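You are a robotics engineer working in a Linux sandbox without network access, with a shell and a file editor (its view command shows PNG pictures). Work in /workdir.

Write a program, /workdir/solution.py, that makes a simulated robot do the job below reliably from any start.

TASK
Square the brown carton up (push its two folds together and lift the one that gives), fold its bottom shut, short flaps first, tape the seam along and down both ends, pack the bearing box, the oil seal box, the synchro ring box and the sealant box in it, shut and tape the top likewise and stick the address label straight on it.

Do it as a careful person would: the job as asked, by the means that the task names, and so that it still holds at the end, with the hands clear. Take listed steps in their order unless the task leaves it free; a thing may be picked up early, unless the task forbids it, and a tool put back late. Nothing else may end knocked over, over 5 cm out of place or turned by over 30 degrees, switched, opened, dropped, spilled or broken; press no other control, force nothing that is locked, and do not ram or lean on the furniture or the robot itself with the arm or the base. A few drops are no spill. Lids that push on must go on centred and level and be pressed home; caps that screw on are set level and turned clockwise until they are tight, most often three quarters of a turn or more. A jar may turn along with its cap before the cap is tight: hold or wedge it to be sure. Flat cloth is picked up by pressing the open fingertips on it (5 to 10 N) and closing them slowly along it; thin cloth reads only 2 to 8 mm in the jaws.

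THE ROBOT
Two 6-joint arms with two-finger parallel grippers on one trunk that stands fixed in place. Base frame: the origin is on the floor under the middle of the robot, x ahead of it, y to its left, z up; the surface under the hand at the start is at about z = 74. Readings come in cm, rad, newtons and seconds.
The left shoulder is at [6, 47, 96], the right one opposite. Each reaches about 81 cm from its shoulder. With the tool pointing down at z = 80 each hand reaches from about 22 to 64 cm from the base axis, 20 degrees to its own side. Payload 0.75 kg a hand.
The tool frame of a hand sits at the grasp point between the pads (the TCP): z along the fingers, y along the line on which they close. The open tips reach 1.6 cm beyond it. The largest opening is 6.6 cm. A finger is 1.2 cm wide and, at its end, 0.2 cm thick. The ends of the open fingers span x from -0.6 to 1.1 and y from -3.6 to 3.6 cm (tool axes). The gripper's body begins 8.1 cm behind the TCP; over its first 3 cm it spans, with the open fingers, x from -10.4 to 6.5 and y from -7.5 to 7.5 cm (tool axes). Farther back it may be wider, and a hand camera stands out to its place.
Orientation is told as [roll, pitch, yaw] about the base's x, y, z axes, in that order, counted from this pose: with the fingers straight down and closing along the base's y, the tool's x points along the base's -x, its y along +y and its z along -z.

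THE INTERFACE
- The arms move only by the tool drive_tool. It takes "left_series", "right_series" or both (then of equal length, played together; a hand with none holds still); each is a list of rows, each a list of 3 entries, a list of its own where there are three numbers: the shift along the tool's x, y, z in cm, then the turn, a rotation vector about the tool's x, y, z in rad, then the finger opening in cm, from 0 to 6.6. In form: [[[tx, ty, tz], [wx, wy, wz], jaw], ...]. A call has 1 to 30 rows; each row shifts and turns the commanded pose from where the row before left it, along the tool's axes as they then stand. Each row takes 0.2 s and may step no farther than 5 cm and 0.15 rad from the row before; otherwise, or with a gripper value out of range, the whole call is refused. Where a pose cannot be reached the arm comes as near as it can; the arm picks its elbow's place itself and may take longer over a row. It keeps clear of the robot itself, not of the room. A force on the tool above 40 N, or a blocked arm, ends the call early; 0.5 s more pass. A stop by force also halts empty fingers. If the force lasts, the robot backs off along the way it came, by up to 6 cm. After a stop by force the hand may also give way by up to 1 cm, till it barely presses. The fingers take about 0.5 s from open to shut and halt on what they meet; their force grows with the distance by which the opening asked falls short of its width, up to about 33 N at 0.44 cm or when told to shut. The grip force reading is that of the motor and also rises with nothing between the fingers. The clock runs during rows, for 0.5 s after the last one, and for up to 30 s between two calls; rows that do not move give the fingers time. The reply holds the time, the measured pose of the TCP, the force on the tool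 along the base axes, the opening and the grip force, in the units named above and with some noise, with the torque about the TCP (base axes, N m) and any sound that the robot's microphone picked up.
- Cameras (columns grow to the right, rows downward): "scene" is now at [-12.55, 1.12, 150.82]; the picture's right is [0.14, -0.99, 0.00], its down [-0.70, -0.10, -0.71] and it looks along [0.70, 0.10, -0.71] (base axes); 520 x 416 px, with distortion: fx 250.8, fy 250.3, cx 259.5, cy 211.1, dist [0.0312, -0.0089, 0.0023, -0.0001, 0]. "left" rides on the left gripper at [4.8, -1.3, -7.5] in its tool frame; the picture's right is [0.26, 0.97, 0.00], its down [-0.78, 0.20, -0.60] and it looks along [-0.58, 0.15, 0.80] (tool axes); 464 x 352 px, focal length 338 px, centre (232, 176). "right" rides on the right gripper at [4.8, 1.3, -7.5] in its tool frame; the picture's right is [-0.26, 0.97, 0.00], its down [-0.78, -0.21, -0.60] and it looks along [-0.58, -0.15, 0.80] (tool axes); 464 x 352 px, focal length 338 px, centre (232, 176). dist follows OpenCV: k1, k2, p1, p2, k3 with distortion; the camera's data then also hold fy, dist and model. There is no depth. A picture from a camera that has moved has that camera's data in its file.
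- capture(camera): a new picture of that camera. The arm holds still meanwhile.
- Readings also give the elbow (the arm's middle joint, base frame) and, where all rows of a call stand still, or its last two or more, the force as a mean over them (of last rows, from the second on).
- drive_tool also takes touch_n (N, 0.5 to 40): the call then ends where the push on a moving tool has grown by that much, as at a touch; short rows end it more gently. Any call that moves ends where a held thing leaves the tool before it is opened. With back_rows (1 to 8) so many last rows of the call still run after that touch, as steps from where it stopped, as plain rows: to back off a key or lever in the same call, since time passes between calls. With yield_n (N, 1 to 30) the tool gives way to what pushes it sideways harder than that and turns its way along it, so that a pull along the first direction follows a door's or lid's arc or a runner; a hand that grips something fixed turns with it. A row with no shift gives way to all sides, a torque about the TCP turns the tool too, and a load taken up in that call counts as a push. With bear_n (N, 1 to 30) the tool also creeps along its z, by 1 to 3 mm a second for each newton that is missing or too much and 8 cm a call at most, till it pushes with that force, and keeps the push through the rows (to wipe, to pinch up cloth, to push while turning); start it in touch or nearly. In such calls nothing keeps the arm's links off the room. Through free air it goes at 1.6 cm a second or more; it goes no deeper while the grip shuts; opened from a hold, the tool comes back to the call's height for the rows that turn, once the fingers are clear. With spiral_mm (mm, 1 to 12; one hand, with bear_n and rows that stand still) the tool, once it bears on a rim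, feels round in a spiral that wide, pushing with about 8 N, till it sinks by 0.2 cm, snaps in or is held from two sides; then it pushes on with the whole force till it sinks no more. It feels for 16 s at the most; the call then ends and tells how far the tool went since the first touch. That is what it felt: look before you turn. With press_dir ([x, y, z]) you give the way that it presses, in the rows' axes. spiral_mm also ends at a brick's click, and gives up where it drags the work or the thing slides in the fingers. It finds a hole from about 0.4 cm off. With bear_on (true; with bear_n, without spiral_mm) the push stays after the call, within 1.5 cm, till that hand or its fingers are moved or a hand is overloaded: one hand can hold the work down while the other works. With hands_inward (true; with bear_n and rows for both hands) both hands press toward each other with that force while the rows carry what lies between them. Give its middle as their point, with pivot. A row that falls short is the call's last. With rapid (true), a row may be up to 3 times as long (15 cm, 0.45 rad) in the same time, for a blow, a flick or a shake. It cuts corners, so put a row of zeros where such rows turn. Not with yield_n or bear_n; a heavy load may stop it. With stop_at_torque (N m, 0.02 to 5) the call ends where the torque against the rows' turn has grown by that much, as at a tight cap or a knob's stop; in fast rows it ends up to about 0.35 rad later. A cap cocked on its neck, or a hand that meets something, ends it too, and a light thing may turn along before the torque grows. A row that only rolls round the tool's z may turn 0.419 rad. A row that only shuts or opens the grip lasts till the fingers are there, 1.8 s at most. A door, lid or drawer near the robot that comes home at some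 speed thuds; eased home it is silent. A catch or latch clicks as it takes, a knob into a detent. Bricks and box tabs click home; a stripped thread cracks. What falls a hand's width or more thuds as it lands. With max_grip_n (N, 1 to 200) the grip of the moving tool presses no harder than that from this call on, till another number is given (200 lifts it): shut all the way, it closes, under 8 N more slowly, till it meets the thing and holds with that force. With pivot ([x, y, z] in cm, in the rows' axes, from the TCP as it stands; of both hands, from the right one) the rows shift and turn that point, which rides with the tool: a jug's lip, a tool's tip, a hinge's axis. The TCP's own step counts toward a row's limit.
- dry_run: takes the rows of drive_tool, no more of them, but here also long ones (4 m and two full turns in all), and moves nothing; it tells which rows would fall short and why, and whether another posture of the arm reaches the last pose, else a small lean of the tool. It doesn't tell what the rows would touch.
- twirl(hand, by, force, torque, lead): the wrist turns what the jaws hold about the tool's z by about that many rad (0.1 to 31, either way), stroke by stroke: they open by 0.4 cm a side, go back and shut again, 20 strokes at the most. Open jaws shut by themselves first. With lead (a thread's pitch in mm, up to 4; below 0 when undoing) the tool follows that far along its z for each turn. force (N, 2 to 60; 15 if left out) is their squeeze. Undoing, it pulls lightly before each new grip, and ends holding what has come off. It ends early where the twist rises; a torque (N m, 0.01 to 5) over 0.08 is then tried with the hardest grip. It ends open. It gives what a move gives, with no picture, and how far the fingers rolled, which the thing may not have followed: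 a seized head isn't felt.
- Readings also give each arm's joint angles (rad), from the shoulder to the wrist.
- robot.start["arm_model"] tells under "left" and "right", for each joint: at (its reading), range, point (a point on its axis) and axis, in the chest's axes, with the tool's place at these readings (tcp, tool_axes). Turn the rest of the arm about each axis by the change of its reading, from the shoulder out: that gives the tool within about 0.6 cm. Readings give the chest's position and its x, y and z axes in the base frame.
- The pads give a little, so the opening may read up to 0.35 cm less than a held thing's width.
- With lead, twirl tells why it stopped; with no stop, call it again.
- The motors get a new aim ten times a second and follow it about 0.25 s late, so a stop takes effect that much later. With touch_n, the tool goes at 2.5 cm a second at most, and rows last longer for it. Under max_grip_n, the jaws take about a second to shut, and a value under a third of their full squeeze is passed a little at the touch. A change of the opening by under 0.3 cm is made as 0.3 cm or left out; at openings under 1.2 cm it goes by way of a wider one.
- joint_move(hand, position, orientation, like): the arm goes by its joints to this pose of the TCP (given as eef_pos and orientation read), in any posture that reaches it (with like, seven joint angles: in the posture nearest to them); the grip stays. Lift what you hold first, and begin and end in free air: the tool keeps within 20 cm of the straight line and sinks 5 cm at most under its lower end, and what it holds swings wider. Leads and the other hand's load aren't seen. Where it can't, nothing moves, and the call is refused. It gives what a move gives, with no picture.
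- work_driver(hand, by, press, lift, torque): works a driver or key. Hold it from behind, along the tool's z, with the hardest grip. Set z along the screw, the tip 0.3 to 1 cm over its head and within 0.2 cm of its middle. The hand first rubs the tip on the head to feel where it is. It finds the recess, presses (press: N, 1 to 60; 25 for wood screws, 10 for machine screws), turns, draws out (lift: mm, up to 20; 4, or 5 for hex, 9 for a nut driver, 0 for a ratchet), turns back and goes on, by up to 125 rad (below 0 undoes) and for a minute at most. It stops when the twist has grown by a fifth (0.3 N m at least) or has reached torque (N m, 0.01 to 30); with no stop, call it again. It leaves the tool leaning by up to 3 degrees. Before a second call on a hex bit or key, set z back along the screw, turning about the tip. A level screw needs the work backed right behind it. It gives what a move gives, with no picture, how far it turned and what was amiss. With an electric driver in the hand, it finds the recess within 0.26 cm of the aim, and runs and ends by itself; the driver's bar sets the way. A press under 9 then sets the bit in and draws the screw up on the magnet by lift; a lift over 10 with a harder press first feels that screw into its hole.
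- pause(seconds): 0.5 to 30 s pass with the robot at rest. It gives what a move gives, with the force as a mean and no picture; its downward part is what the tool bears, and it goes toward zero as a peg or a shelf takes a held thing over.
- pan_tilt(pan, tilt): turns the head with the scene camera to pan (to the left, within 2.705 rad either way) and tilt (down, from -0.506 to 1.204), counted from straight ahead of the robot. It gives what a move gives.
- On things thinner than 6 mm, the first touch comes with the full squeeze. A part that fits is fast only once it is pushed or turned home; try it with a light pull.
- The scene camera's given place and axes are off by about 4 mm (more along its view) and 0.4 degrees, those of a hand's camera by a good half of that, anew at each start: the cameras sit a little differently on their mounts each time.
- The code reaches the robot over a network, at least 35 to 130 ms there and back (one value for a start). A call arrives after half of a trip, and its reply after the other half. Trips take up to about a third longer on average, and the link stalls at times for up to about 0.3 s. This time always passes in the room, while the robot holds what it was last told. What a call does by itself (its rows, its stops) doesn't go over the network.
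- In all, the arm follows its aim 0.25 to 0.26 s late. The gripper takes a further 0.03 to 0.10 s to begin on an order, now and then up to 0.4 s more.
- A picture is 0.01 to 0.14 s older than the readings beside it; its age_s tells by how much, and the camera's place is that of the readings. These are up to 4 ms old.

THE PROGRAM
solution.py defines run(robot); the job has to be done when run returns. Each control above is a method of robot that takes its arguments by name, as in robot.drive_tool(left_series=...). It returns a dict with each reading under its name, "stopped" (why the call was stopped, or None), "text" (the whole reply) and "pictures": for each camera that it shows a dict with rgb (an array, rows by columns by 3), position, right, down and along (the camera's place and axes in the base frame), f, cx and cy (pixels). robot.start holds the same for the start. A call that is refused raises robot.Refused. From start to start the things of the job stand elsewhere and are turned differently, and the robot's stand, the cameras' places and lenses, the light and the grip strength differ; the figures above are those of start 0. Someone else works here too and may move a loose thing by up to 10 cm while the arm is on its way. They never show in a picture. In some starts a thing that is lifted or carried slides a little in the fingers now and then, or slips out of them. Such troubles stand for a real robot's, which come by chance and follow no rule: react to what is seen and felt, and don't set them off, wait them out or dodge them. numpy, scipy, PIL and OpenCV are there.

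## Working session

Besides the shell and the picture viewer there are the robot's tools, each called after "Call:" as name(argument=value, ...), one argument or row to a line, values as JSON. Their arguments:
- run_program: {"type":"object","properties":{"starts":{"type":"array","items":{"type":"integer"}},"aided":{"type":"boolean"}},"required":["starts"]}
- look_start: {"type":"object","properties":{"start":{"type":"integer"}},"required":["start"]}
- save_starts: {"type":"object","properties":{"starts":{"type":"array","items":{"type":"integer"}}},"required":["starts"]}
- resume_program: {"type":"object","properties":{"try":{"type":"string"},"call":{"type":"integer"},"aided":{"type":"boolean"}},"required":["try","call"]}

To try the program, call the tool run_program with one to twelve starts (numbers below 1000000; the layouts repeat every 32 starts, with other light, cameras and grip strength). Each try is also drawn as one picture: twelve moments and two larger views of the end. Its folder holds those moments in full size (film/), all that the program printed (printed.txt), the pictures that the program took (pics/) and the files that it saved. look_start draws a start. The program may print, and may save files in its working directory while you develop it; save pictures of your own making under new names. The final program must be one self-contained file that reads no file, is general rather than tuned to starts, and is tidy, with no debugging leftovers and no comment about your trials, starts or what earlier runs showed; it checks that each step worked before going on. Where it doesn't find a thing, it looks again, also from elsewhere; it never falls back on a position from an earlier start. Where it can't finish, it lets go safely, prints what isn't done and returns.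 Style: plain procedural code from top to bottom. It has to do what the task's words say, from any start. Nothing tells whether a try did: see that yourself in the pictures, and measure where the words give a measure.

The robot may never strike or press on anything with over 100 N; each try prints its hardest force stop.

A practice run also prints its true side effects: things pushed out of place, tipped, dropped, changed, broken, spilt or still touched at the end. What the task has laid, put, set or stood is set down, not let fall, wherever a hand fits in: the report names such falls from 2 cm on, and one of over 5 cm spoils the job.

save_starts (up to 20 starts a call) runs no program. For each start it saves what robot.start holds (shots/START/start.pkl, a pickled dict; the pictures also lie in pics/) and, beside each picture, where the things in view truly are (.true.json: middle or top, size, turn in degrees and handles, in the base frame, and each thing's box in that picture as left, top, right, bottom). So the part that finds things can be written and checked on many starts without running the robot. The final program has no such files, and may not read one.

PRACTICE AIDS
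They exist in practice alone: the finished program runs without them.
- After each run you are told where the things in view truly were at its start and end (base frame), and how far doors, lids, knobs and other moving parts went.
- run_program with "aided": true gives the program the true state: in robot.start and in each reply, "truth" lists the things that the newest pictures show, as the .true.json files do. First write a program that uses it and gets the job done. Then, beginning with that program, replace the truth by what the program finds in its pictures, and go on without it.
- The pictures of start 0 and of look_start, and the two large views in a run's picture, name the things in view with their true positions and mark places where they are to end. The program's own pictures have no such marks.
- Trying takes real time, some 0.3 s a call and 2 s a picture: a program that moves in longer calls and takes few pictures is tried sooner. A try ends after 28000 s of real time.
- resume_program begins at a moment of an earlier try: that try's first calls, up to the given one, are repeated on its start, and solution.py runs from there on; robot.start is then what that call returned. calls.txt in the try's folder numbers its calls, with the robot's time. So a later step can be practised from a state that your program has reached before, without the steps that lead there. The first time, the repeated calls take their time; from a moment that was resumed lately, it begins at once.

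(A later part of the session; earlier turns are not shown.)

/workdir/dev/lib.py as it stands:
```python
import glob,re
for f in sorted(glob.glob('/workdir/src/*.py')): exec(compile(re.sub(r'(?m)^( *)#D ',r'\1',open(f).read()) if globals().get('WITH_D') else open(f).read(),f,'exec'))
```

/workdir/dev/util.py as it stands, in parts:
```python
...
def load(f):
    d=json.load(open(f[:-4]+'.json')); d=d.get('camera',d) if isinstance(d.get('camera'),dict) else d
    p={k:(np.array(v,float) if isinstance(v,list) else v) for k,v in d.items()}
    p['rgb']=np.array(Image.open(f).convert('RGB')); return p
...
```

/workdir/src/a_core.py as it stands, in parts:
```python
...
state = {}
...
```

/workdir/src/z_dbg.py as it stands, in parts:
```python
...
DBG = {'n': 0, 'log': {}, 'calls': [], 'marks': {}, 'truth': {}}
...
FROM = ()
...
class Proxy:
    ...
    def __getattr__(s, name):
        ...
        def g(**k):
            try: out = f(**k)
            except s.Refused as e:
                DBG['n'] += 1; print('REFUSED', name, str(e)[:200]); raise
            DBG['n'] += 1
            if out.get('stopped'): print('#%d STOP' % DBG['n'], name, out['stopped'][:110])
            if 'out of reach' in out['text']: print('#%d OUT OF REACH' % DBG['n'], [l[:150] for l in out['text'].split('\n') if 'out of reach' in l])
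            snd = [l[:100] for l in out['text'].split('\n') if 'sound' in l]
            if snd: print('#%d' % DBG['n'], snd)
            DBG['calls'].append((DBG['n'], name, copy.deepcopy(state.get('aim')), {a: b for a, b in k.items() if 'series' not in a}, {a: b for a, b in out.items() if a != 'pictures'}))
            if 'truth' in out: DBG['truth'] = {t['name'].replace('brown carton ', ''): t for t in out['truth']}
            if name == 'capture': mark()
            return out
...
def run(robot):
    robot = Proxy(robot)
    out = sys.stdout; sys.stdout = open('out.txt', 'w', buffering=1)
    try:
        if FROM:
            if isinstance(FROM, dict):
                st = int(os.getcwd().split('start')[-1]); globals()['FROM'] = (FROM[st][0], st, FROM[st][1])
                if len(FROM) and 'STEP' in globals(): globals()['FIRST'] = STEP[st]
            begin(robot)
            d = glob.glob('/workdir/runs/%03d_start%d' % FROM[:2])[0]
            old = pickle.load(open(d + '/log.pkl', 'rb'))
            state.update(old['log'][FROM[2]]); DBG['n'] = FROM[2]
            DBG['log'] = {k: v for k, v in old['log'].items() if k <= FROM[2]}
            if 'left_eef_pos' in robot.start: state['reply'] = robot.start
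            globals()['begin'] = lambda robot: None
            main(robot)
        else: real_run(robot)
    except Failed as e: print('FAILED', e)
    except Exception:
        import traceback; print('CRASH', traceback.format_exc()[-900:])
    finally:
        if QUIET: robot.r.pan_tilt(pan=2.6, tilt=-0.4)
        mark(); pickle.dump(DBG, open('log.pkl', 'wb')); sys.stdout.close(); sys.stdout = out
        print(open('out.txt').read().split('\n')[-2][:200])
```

```bash
cd /workdir && python3 - <<'E'
s=open('src/z_dbg.py').read()
s=s.replace("state.update(old['log'][FROM[2]]); DBG['n'] = FROM[2]","""state.update(old['log'][max(k for k in old['log'] if k <= FROM[2])]); DBG['n'] = FROM[2]
            if FROM[2] not in old['log']:
                c = [c for c in old['calls'] if c[0] == FROM[2]][0]
                state.update(c[5] if len(c) > 5 else dict(aim=c[2]))""")
s=s.replace("{a: b for a, b in out.items() if a != 'pictures'}))\n            if 'truth'","{a: b for a, b in out.items() if a != 'pictures'}, copy.deepcopy({a: state[a] for a in ('aim', 'goal', 'trim', 'jaw') if a in state})))\n            if 'truth'")
open('src/z_dbg.py','w').write(s)
E
python3 - <<'E'
import pickle,numpy as np
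np.set_printoptions(precision=1,suppress=True,linewidth=200)
for s,rng in ((12,range(70,80)),(3,range(76,85)),(20,range(81,89))):
    D=pickle.load(open('/workdir/runs/087_start%d/log.pkl'%s,'rb'))
    for n,name,aim,k,o in D['calls']:
        if n in rng and 'left_eef_pos' in o:
            T={t['name']:t for t in o.get('truth',[])}; t=T.get('brown carton left bottom flap',{})
            h='right'; print(s,n,name[:5],np.array(o[h+'_eef_pos']),'err',np.array(o[h+'_eef_pos'])-aim[h][0],'F',np.array(o[h+'_contact_force']),np.degrees(o[h+'_orientation']).round(),o['right_finger_gap'],np.array(o['right_joint angles'])[[0,1,3,4,5,6]],t.get('now'),t.get('pivot'))
E
```

```text
12 70 joint [ 54.1  -8.8 101.9] err [12.4  9.8 -8. ] F [-12.7 -12.3  -5.4] [ 24.  -1. -85.] 4.05 [ 0.8  0.8  0.5 -0.3  1.5  2.2] 0.7 [53.3, -8.8, 91.3]
12 71 drive [ 54.2  -8.7 101.8] err [ 0.1 -0.  -1.2] F [6.1 5.9 3.5] [ 25.  -1. -85.] 0.0 [ 0.8  0.8  0.5 -0.3  1.5  2.2] 0.7 [53.3, -8.8, 91.3]
12 73 drive [ 54.2  -8.7 101.8] err [ 0.1 -0.  -1.2] F [4.4 5.2 3.4] [ 25.  -1. -85.] 0.0 [ 0.8  0.8  0.5 -0.3  1.5  2.2] 0.7 [53.3, -8.8, 91.3]
12 74 drive [ 54.2  -8.7 101.8] err [ 0.1 -0.  -1.2] F [4.4 4.9 2.9] [ 25.  -1. -85.] 0.0 [ 0.8  0.8  0.5 -0.3  1.5  2.2] 0.7 [53.3, -8.8, 91.3]
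12 75 drive [ 54.2  -8.7 101.8] err [ 0.  -0.  -1.2] F [4.2 4.1 2.8] [ 25.  -1. -85.] 0.0 [ 0.8  0.8  0.5 -0.3  1.5  2.2] 0.7 [53.3, -8.9, 91.3]
12 76 drive [ 54.2  -8.6 100.1] err [ 0.  0. -2.] F [14.1 12.9  4.2] [ 24.  -1. -85.] 0.0 [ 0.8  0.8  0.6 -0.3  1.5  2.2] 0.7 [53.3, -8.9, 91.3]
12 77 drive [ 54.3  -8.8 100.1] err [ 0.1 -0.1 -2.5] F [16.8 17.1  3.5] [ 25.  -1. -85.] 0.0 [ 0.8  0.8  0.6 -0.3  1.4  2.2] 0.7 [53.3, -8.9, 91.3]
12 78 drive [49.6 -9.4 94.3] err [ 1.3 -0.3  3. ] F [ 2.7 -0.3 23.4] [ 31.   3. -85.] 0.0 [ 0.8  0.5  1.3 -0.4  0.9  2.5] 64.4 [53.2, -9.5, 91.3]
12 79 drive [ 47.9  -9.1 105.9] err [ 0.1  0.1 -2.2] F [-2.  -2.1 -6.6] [ 26.  -0. -85.] 0.0 [ 0.8  0.5  0.9 -0.3  1.4  2.3] 15.6 [51.4, -9.2, 102.8]
3 76 drive [ 54.5  -9.8 101.9] err [-0.  -0.1 -1.1] F [-4.6 -4.8 -1.3] [ 25.  -1. -85.] 0.0 [ 0.7  0.8  0.6 -0.3  1.5  2.2] 0.0 [53.7, -10.0, 91.3]
3 78 drive [ 54.5  -9.8 101.9] err [-0.  -0.1 -1.1] F [-4.9 -4.7 -0.3] [ 25.  -1. -85.] 0.0 [ 0.7  0.8  0.6 -0.3  1.5  2.2] 0.0 [53.7, -10.0, 91.3]
3 79 drive [ 54.5  -9.8 101.9] err [-0.  -0.1 -1.1] F [-4.4 -4.7 -1.6] [ 25.  -1. -85.] 0.0 [ 0.7  0.8  0.6 -0.3  1.5  2.2] 0.0 [53.7, -10.0, 91.3]
3 80 drive [ 54.5  -9.8 101.9] err [-0.  -0.1 -1.1] F [-4.5 -4.7 -1.1] [ 25.  -1. -85.] 0.0 [ 0.7  0.8  0.6 -0.3  1.5  2.2] 0.0 [53.7, -10.0, 91.3]
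3 81 drive [ 54.6  -9.6 100.7] err [ 0.1  0.1 -1.4] F [8.8 8.1 4.4] [ 25.  -1. -85.] 0.0 [ 0.7  0.8  0.6 -0.3  1.4  2.2] 0.0 [53.7, -10.0, 91.3]
3 82 drive [54.5 -9.6 99.7] err [ 0.1  0.1 -2.5] F [17.4 15.3  3.8] [ 25.  -1. -85.] 0.0 [ 0.7  0.8  0.7 -0.3  1.4  2.2] 0.0 [53.7, -10.0, 91.3]
3 83 drive [ 49.8 -10.2  99.1] err [1.2 0.1 7.8] F [-3.9 -4.5 -0.9] [ 33.   5. -86.] 0.0 [ 0.8  0.4  1.3 -0.4  0.9  2.5] 17.1 [50.8, -11.0, 91.3]
3 84 drive [ 49.9 -10.3  99.1] err [ 0.1 -0.2  0.1] F [-3.7 -6.2 -1.7] [ 33.   5. -86.] 0.0 [ 0.8  0.4  1.3 -0.4  0.9  2.5] 15.0 [50.6, -11.0, 91.3]
20 81 drive [ 54.2 -10.4 102. ] err [-0.  -0.1 -1. ] F [-8.3 -7.6 -3.1] [ 25.  -1. -86.] 0.0 [ 0.7  0.7  0.6 -0.3  1.4  2.2] 0.8 [53.2, -10.4, 91.3]
20 83 drive [ 54.2 -10.4 102. ] err [-0.  -0.1 -1. ] F [-7.2 -7.7 -2.5] [ 25.  -1. -86.] 0.0 [ 0.7  0.7  0.6 -0.3  1.4  2.2] 0.8 [53.2, -10.4, 91.3]
20 84 drive [ 54.2 -10.4 102. ] err [-0.  -0.1 -1. ] F [-6.8 -6.2 -3. ] [ 25.  -1. -86.] 0.0 [ 0.7  0.7  0.6 -0.3  1.4  2.2] 0.8 [53.2, -10.4, 91.3]
20 85 drive [ 54.2 -10.4 102. ] err [-0.  -0.1 -1. ] F [-6.8 -6.2 -2.7] [ 25.  -1. -86.] 0.0 [ 0.7  0.7  0.6 -0.3  1.4  2.2] 0.8 [53.2, -10.5, 91.3]
20 86 drive [ 54.3 -10.3 100.3] err [ 0.  -0.1 -1.7] F [11.4 10.6  4. ] [ 24.  -1. -86.] 0.0 [ 0.7  0.7  0.7 -0.3  1.4  2.2] 0.8 [53.2, -10.5, 91.3]
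20 87 drive [ 54.3 -10.2 100.1] err [ 0.1 -0.  -2.4] F [16.3 13.8  5.1] [ 25.  -0. -86.] 0.0 [ 0.7  0.7  0.7 -0.3  1.4  2.3] 0.8 [53.2, -10.5, 91.3]
20 88 drive [ 49.  -10.9  92. ] err [ 0.6 -0.3  0.8] F [3.3 0.6 8.9] [ 29.   1. -86.] 0.0 [ 0.8  0.5  1.4 -0.4  0.9  2.5] 99.8 [54.3, -11.1, 91.3]
```

```bash
cd /workdir && cat dev/vis.py | head -70; ls runs/087_start20/pics | head -50 | tr '\n' ' '
```

```text
exec(open('/workdir/dev/lib.py').read())
import json,time,sys
sys.path.insert(0,'/workdir/dev'); from layouts import things, flatpose
class Still:
    def __init__(s,pics): s.pics=pics
    def capture(s,camera): return {'pictures':s.pics}
    def pan_tilt(s,**k): return state['reply']
def shot(s):
    d=pickle.load(open('/workdir/shots/%d/start.pkl'%s,'rb')); r=Still(d['pictures']); r.start=d; begin(r); return things(s)
LOGS={}
def frames(run):
    """(number, camera, truth) for every capture of a run; sets the state up for look()"""
    d=glob.glob('/workdir/runs/%s*'%run)[0]; D=pickle.load(open(d+'/log.pkl','rb')); reply=None
    files=sorted(f for f in glob.glob(d+'/pics/*.png') if '/000_' not in f); caps=[c for c in D['calls'] if c[1]=='capture']
    k=0
    for n,name,aim,args,out in D['calls']:
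        if 'left_eef_pos' in out: reply=out
        if name=='capture':
            f=files[k]; k+=1; assert args['camera'] in f,(f,n)
            if reply is None: continue
            pic=json.load(open(f[:-3]+'json')); pic={a:np.array(b) if isinstance(b,list) else b for a,b in pic.items()}; pic['rgb']=cv2.imread(f)[...,::-1].copy()
            r=Still({args['camera']:pic}); r.start=reply; begin(r)
            if n in D['log']: state.update({a:b for a,b in D['log'][n].items() if a not in('reply',)})
            yield n,args['camera'],{t['name'].replace('brown carton ',''):t for t in out.get('truth',[])}
def draw(pic,pts,centre,h=60,size=400,text=''):
    u,v=project(pic,centre).astype(int); im=np.pad(pic['rgb'],((300,300),(300,300),(0,0)))[v+300-h:v+300+h,u+300-h:u+300+h]
    im=cv2.resize(im,(size,size),interpolation=cv2.INTER_CUBIC); k=size/2/h
    for p in (project(pic,pts).reshape(-1,2)-(u-h,v-h)+.5)*k: cv2.circle(im,(int(p[0]),int(p[1])),1,(0,255,255),-1)
    cv2.putText(im,text,(3,14),0,.45,(255,0,255),1); return im
def sheet(ims,cols=4,out='/workdir/pics/a.png'):
    ims=list(ims)+[ims[0]*0]*(-len(ims)%cols)
    cv2.imwrite(out,np.vstack([np.hstack(ims[i:i+cols]) for i in range(0,len(ims),cols)])[...,::-1])
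000_left.json 000_left.png 000_right.json 000_right.png 000_scene.json 000_scene.png 005_scene.json 005_scene.png 006_scene.json 006_scene.png 007_scene.json 007_scene.png 008_scene.json 008_scene.png 009_scene.json 009_scene.png 010_scene.json 010_scene.png 023_scene.json 023_scene.png 028_scene.json 028_scene.png 059_scene.json 059_scene.png 072_scene.json 072_scene.png 073_scene.json 073_scene.png 076_scene.json 076_scene.png 090_scene.json 090_scene.png 091_scene.json 091_scene.png 097_scene.json 097_scene.png 107_scene.json 107_scene.png 112_scene.json 112_scene.png 122_scene.json 122_scene.png 125_scene.json 125_scene.png 128_scene.json 128_scene.png 138_scene.json 138_scene.png 141_scene.json 141_scene.png 
```

```bash
cd /workdir && ls src dev && wc -l src/*.py
```

```text
dev:
base0.py
calls.py
cam.py
core.py
dbg.py
dry.py
fake.py
fitk.py
layouts.py
lib.py
mk.sh
mont.py
o.sh
plans.py
plot.py
stiff.py
util.py
vis.py
x1.py

src:
a_core.py
b_see.py
b_things.py
c_open.py
d_flaps.py
e_tape.py
f_pack.py
g_label.py
h_job.py
z_dbg.py
  381 src/a_core.py
  353 src/b_see.py
  175 src/b_things.py
  177 src/c_open.py
  235 src/d_flaps.py
  166 src/e_tape.py
  138 src/f_pack.py
  115 src/g_label.py
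   63 src/h_job.py
  109 src/z_dbg.py
 1912 total
```

```bash
cd /workdir && cat src/a_core.py
```

```text
"""Erect, tape, pack, close and label a carton with a two-armed robot. Lengths in cm, angles in rad."""
import cv2
import numpy as np
from scipy import ndimage, optimize
from scipy.spatial.transform import Rotation

TABLE = 74.0
UP = np.array([0.0, 0.0, 1.0])
HANDS = ('left', 'right')
SIDE = {'left': 1, 'right': -1}

# The arms
SHOULDER = {'left': np.array([6.0, 47.0, 96.0]), 'right': np.array([6.0, -47.0, 96.0])}
UPPER_ARM, FOREARM, WRIST_TO_TCP, ELBOW_KINK = 30.59, 30.0, 20.0, 0.196
TCP_TO_TIP = 1.6
OPEN = 6.6
POINTING_DOWN = np.diag([-1.0, 1.0, -1.0])
# Balls that cover a hand, in tool axes: x, y, z, radius
HAND_BALLS = np.array([[0, s * y, z, r] for s in (-1, 1) for y, z, r in
                       ((0.3, 0.6, 1.0), (3.3, 0.6, 1.0), (1.5, -2, 1.6), (4.0, -2, 1.6), (2, -5.5, 2.3),
                        (4.8, -5.5, 2.3), (2, -10.3, 3.0), (5.4, -10.3, 3.0))]
                      + [[-8, 0, -11, 3.0], [-4.5, 0, -13.5, 3.0], [4.8, 0, -9, 2.2], [0, 0, -15, 3.8], [0, 0, -20, 3.8]])
# Edges of the left arm's foot on the robot's base, as x, y of both ends
BASE_TOP, BASE_COLOUR = 83.3, np.array([1.0, 1.0, 1.04])
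ARM_FOOT = np.array([[2.5, 37.25, 9.5, 37.25], [10.75, 37.55, 15.35, 42.15], [1.5, 37.8, -2.1, 41.4],
                     [3.7, 41.25, 8.3, 41.25], [9.2, 41.5, 12.2, 44.5], [3.1, 41.8, 0.9, 44.0]])

# The carton, measured between its creases
LENGTH, WIDTH, HEIGHT, FLAP, CARD = 22.0, 15.0, 10.1, 7.5, 0.35

state = {}


class Failed(Exception):
    """A step can't be done; the message says which."""


class Again(Failed):
    """A step has not worked, but may when it is begun anew."""


def need(condition, trouble):
    if not condition:
        raise Again(trouble)


# ---------------------------------------------------------------- geometry

def vec(*values):
    return np.array(values, float)


def unit(v):
    return np.asarray(v, float) / np.linalg.norm(v)


def level(v):
    return np.asarray(v, float) * (1, 1, 0)


def heading(angle):
    return vec(np.cos(angle), np.sin(angle), 0)


def bearing(v):
    return np.arctan2(v[1], v[0])


def wrap(angle, period=2 * np.pi):
    return (angle + period / 2) % period - period / 2


def turn(axis, angle):
    return Rotation.from_rotvec(unit(axis) * angle).as_matrix()


def rotvec(R):
    return Rotation.from_matrix(R).as_rotvec()


def frame(z, y):
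    z = unit(z)
    y = unit(y - z * (y @ z))
    return np.stack([np.cross(y, z), y, z], 1)


def tilted(toward, tilt, roll=0.0):
    """Tool axes with the fingers tilted from straight down toward a level direction, closing level at roll 0."""
    return frame(-UP * np.cos(tilt) + toward * np.sin(tilt), np.cross(UP, toward)) @ turn(UP, roll)


def tip_at(point, R, *jaw):
    """The pose that has the middle of the fingertips at a point."""
    return (np.asarray(point, float) - TCP_TO_TIP * R[:, 2], R) + jaw


# ---------------------------------------------------------------- kinematics

def joints_for(hand, p, R, flip=False):
    """Waist, shoulder, elbow and three wrist angles for a pose."""
    wrist = p - WRIST_TO_TCP * R[:, 2] - SHOULDER[hand]
    bend = np.arccos(np.clip((wrist @ wrist - UPPER_ARM ** 2 - FOREARM ** 2) / (2 * UPPER_ARM * FOREARM), -1, 1))
    lean = (np.arctan2(np.hypot(*wrist[:2]), wrist[2])
            - np.arctan2(FOREARM * np.sin(bend), UPPER_ARM + FOREARM * np.cos(bend)))
    M = (turn(UP, bearing(wrist)) @ turn((0, 1, 0), lean + bend)).T @ R
    twist, pitch, roll = np.arctan2(M[1, 2], M[0, 2]), np.arccos(np.clip(M[2, 2], -1, 1)), np.arctan2(M[2, 1], -M[2, 0])
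    if flip:
        twist, pitch, roll = wrap(twist + np.pi), -pitch, wrap(roll + np.pi)
    return vec(bearing(wrist), lean - ELBOW_KINK, bend + ELBOW_KINK, twist, pitch, roll)


def slack(hand, p, R, flip=False):
    """How far a pose is inside the joint ranges; below 0 it is out of reach."""
    q = joints_for(hand, p, R, flip)
    return min(1.2 - q[1], q[2] - 0.55, 3.0 - q[2], 3.05 - abs(q[3]), 2.15 - q[4], q[4] + 1.8, 3.05 - abs(q[5]))


def arm_at(hand, q):
    """TCP, tool axes and the forearm's direction for rows of joint angles."""
    q = np.atleast_2d(q)
    upper = Rotation.from_euler('ZY', np.stack([q[:, 0], q[:, 1] + ELBOW_KINK], 1)).as_matrix()
    fore = Rotation.from_euler('ZY', np.stack([q[:, 0], q[:, 1] + q[:, 2]], 1)).as_matrix()
    R = fore @ Rotation.from_euler('ZYZ', q[:, 3:]).as_matrix()
    p = SHOULDER[hand] + UPPER_ARM * upper[:, :, 2] + FOREARM * fore[:, :, 2] + WRIST_TO_TCP * R[:, :, 2]
    return p, R, fore[:, :, 2]


def arm_balls(hand, q):
    """Centres (rows by balls by 3) and radii of balls that cover the hand and forearm."""
    p, R, fore = arm_at(hand, q)
    centres = p[:, None] + np.einsum('nij,kj->nki', R, HAND_BALLS[:, :3])
    forearm = centres[:, -1:] - fore[:, None] * vec(6, 12, 18, 24, 30)[:, None]
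    return np.concatenate([centres, forearm], 1), np.r_[HAND_BALLS[:, 3], [3.6] * 5]


def plan_distance(points, *names):
    """How far points are from the nearest of some obstacles, seen from above."""
    return np.min([np.linalg.norm(np.maximum(np.abs(level(points - middle) @ axes) - np.asarray(size) / 2, 0), axis=-1)
                   for middle, axes, size in map(state['obstacles'].get, names)], 0)


def clearance(hand, q):
    """For rows of joint angles, the least distance to the furniture, the things and the other arm."""
    centres, radii = arm_balls(hand, q)
    nearest = np.full(len(centres), 99.0)
    for middle, axes, size in state['obstacles'].values():
        outside = np.abs((centres - middle) @ axes) - np.asarray(size) / 2
        distance = np.linalg.norm(np.maximum(outside, 0), axis=2) + np.minimum(outside.max(2), 0)
        nearest = np.minimum(nearest, (distance - radii).min(1))
    others, other_radii = arm_balls(other(hand), joints(other(hand)))
    between = np.linalg.norm(centres[:, :, None] - others[0], axis=3) - radii[:, None] - other_radii
    return np.minimum(nearest, between.min((1, 2)))


# ---------------------------------------------------------------- readings

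def other(hand):
    return 'left' if hand == 'right' else 'right'


def measured(hand):
    reply = state['reply']
    return (np.array(reply[hand + '_eef_pos'], float),
            Rotation.from_euler('xyz', reply[hand + '_orientation']).as_matrix() @ POINTING_DOWN)


def tip(hand):
    p, R = measured(hand)
    return p + TCP_TO_TIP * R[:, 2]


def gap(hand):
    return state['reply'][hand + '_finger_gap']


def joints(hand):
    q = state['reply'][hand + '_joint angles']
    sign = -SIDE[hand]
    return vec(sign * q[0], q[1], q[3], sign * q[4], q[5], sign * q[6])


# ---------------------------------------------------------------- motion
# For each hand, 'goal' is the pose wanted, 'trim' the shift and turn added to it against sag and
# friction, and 'aim' the pose that the robot was last told.

def begin(robot):
    state.update(robot=robot, reply=robot.start, goal={}, aim={}, trim={}, jaw={h: OPEN for h in HANDS})
    state.update({'camera error': np.zeros(6), 'white balance': {camera: 1.0 for camera in HANDS + ('scene',)}})
    state['obstacles'] = {'table': (vec(60, 0, TABLE - 10), np.eye(3), (200, 300, 20)),
                          'robot base': (vec(-2.2, 0, 73.3), np.eye(3), (40, 120, 20)),
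                          'leaflet and wall': (vec(92, 0, 90), np.eye(3), (40, 300, 32))}
    for hand in HANDS:
        restart(hand, measured(hand))


def restart(hand, pose):
    state['goal'][hand] = state['aim'][hand] = pose
    state['trim'][hand] = np.zeros(6)


def drive(paths, **options):
    """Play rows of (position, axes, opening) for one hand or both; returns why the robot stopped, if it did."""
    for first in range(0, max(map(len, paths.values())), 30):
        series = {}
        for hand, path in paths.items():
            rows = []
            for p1, R1, jaw in path[first:first + 30]:
                p, R = state['aim'][hand]
                rows.append([(R.T @ (p1 - p)).tolist(), rotvec(R.T @ R1).tolist(), float(jaw)])
                state['aim'][hand] = (p1, R1)
            series[hand + '_series'] = rows
        reply = state['reply'] = state['robot'].drive_tool(**series, **options)
        if reply['stopped'] or 'out of reach' in reply['text']:
            for hand in paths:
                restart(hand, measured(hand))
            if reply['stopped']:
                keep_pressing([hand for hand in HANDS if hand not in paths])
            return reply['stopped'] or 'out of reach'
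    return None


def keep_pressing(hands):
    """A stop lets both arms go slack; give a hand that had no part in it its push back."""
    for hand in hands:
        (p, R), (p_now, R_now) = state['aim'][hand], measured(hand)
        step = [(R_now.T @ (p - p_now) / 4).tolist(), [0.0] * 3, float(state['jaw'][hand])]
        state['aim'][hand] = (p, R_now)
        state['reply'] = state['robot'].drive_tool(**{hand + '_series': [step] * 4})
        if state['reply']['stopped']:
            for either in HANDS:
                restart(either, measured(either))


def move(speed=12.0, spin=0.6, **arguments):
    """Straight moves: left= and right= take a pose (position, axes[, opening]) or a list of them."""
    routes = {h: arguments.pop(h) for h in HANDS if h in arguments}
    routes = {h: [route] if isinstance(route, tuple) else route for h, route in routes.items()}
    last = {h: state['aim'][h] for h in routes}
    paths = {h: [] for h in routes}
    for i in range(max(map(len, routes.values()))):
        steps = {}
        for hand, route in routes.items():
            p, R, *jaw = route[min(i, len(route) - 1)]
            state['goal'][hand], trim = (p, R), state['trim'][hand]
            state['jaw'][hand] = jaw[0] if jaw else state['jaw'][hand]
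            R = Rotation.from_rotvec(trim[3:]).as_matrix() @ R
            steps[hand] = (p + trim[:3] - last[hand][0], rotvec(last[hand][1].T @ R))
        seconds = max(max(np.linalg.norm(d) / speed, np.linalg.norm(w) / spin) for d, w in steps.values())
        count = max(1, int(np.ceil(seconds / 0.2)))
        for hand, (d, w) in steps.items():
            p, R = last[hand][:2]
            paths[hand] += [(p + d * k / count, R @ Rotation.from_rotvec(w * k / count).as_matrix(), state['jaw'][hand])
                            for k in range(1, count + 1)]
            last[hand] = paths[hand][-1]
    return drive(paths, **arguments)


def correct(hand, pressing=(), gain=0.8):
    """Add what the hand misses its goal by to its trim, except along the directions in which it presses."""
    (p, R), (p_now, R_now) = state['goal'][hand], measured(hand)
    miss = p - p_now
    for direction in pressing:
        miss = miss - direction * (miss @ direction)
    limit = np.repeat([6.5, 0.15], 3)
    state['trim'][hand] = np.clip(state['trim'][hand] + gain * np.r_[miss, rotvec(R @ R_now.T)], -limit, limit)


def steer(hand, poses, speed=8.0, pressing=()):
    """Go through the poses one call at a time, correcting after each. Joint friction alone can stop a call, so
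    a stopped one is tried once more."""
    for pose in poses:
        stopped = move(speed, **{hand: pose}) and move(speed / 2, **{hand: pose})
        if stopped:
            return stopped
        correct(hand, pressing)
    return None


def bear_down(hand, pose):
    """Keep the push that the hand exerts, and add to it till the hand is down at the pose."""
    state['trim'][hand][:3] = state['aim'][hand][0] - pose[0]
    for _ in range(4):
        move(5, **{hand: pose})
        if measured(hand)[0][2] < pose[0][2] + 0.15:
            break
        correct(hand, gain=1.0)


def shifted(hand, by, *jaw):
    p, R = state['goal'][hand]
    return (p + by, R) + jaw


def set_jaw(hand, opening, **options):
    state['jaw'][hand] = opening
    return drive({hand: [state['aim'][hand] + (opening,)] * 4}, **options)


def joint_move(hand, q):
    """Go to joint angles along a straight line in joint space, in halves where the robot refuses the whole."""
    p, R, _ = arm_at(hand, q)
    sign = -SIDE[hand]
    like = [float(a) for a in (sign * q[0], q[1], 0.0, q[2], sign * q[3], q[4], sign * q[5])]
    try:
        state['reply'] = state['robot'].joint_move(
            hand=hand, position=p[0].tolist(), like=like,
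            orientation=Rotation.from_matrix(R[0] @ POINTING_DOWN).as_euler('xyz').tolist())
    except state['robot'].Refused as refusal:
        if np.abs(q - joints(hand)).max() < 0.4:
            raise Failed('the %s arm has no way on: %s' % (hand, refusal))
        joint_move(hand, (q + joints(hand)) / 2)
        joint_move(hand, q)
        return
    restart(hand, measured(hand) if state['reply']['stopped'] else (p[0], R[0]))
    if state['reply']['stopped']:
        keep_pressing([other(hand)])


def raised(hand, q, lift):
    """Joint angles with the tool higher up, and drawn toward the shoulder as far as that takes."""
    p, R, _ = arm_at(hand, q)
    wrist = p[0] - WRIST_TO_TCP * R[0][:, 2] + lift * UP - SHOULDER[hand]
    wrist[:2] *= min(1.0, np.sqrt(max(57.0 ** 2 - wrist[2] ** 2, 400)) / np.hypot(*wrist[:2]))
    lifted = joints_for(hand, SHOULDER[hand] + wrist + WRIST_TO_TCP * R[0][:, 2], R[0], q[4] < 0)
    if np.abs(lifted[3:] - q[3:]).max() > 1.2 or lifted[4] > 2.1 or np.abs(lifted[3:]).max() > 3.05:
        lifted[3:] = q[3:]
    return lifted


def travel(hand, pose, flip=False):
    """Go from free air to a pose in free air, lifting the way as far as it takes to pass clear of everything."""
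    if slack(hand, *pose[:2], flip) < -0.1:
        raise Failed('the %s arm does not reach %s' % (hand, np.round(pose[0])))
    start, end = joints(hand), joints_for(hand, *pose[:2], flip)
    along = np.linspace(0, 1, 24)[:, None]
    at_start, at_end = clearance(hand, start)[0], clearance(hand, end)[0]
    best = None
    for first, second in sorted(((a, b) for a in range(0, 36, 7) for b in range(0, 36, 7)), key=sum):
        stops = [start] + [raised(hand, q, lift) for q, lift in ((start, first), (end, second)) if lift] + [end]
        q = np.concatenate([a + (b - a) * along for a, b in zip(stops, stops[1:])])
        wanted = np.minimum(4.0, np.minimum(at_start - 0.5 + 6 * np.abs(q - start).max(1),
                                            at_end - 0.5 + 6 * np.abs(q - end).max(1)))
        spare = (clearance(hand, q) - wanted).min()
        if best is None or spare > best[0]:
            best = (spare, stops)
        if spare >= 0:
            break
    for q in best[1][1:]:
        joint_move(hand, q)
    if len(pose) > 2 and pose[2] != state['jaw'][hand]:
        set_jaw(hand, pose[2])


def park(hand):
    """Put a hand up at its own side, out of the way and out of the scene camera's view of the work."""
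    place = vec(30, 50 * SIDE[hand], 108)
    if np.linalg.norm(measured(hand)[0] - place) > 5:
        travel(hand, (place, tilted(heading(0), 0.5)))


def viewing(hand, eye, target):
    """The most comfortable pose that has a hand's camera at one point, looking at another."""
    place, along = vec(4.8, -1.3 * SIDE[hand], -7.5), vec(-0.58, 0.15 * SIDE[hand], 0.8)
    mount = frame(along, vec(0, 1, 0))
    axes = [frame(target - eye, vec(0.6, 0.8, 0)) @ turn(UP, spin) @ mount.T for spin in np.arange(0, 6.2, 0.3)]
    return max(((eye - R @ place, R) for R in axes),
               key=lambda pose: min(slack(hand, *pose), 0.05 * clearance(hand, joints_for(hand, *pose))[0]))


def feel_table(hand, pose, heights=(3.0, 1.5)):
    """Lower a hand to a pose that rests on the table; returns how much higher it reads there than expected."""
    p, R = pose[:2]
    steer(hand, [(p + z * UP, R) for z in heights])
    sunk = []
    for z in np.arange(heights[-1] - 0.7, -3.0, -0.5):
        height = measured(hand)[0][2]
        stopped = move(5, **{hand: (p + z * UP, R)})
        sunk.append(height - measured(hand)[0][2])
        if stopped or sunk[-1] < 0.1 and (max(sunk) > 0.25 or len(sunk) > 2):
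            break
    return measured(hand)[0][2] - p[2]
```

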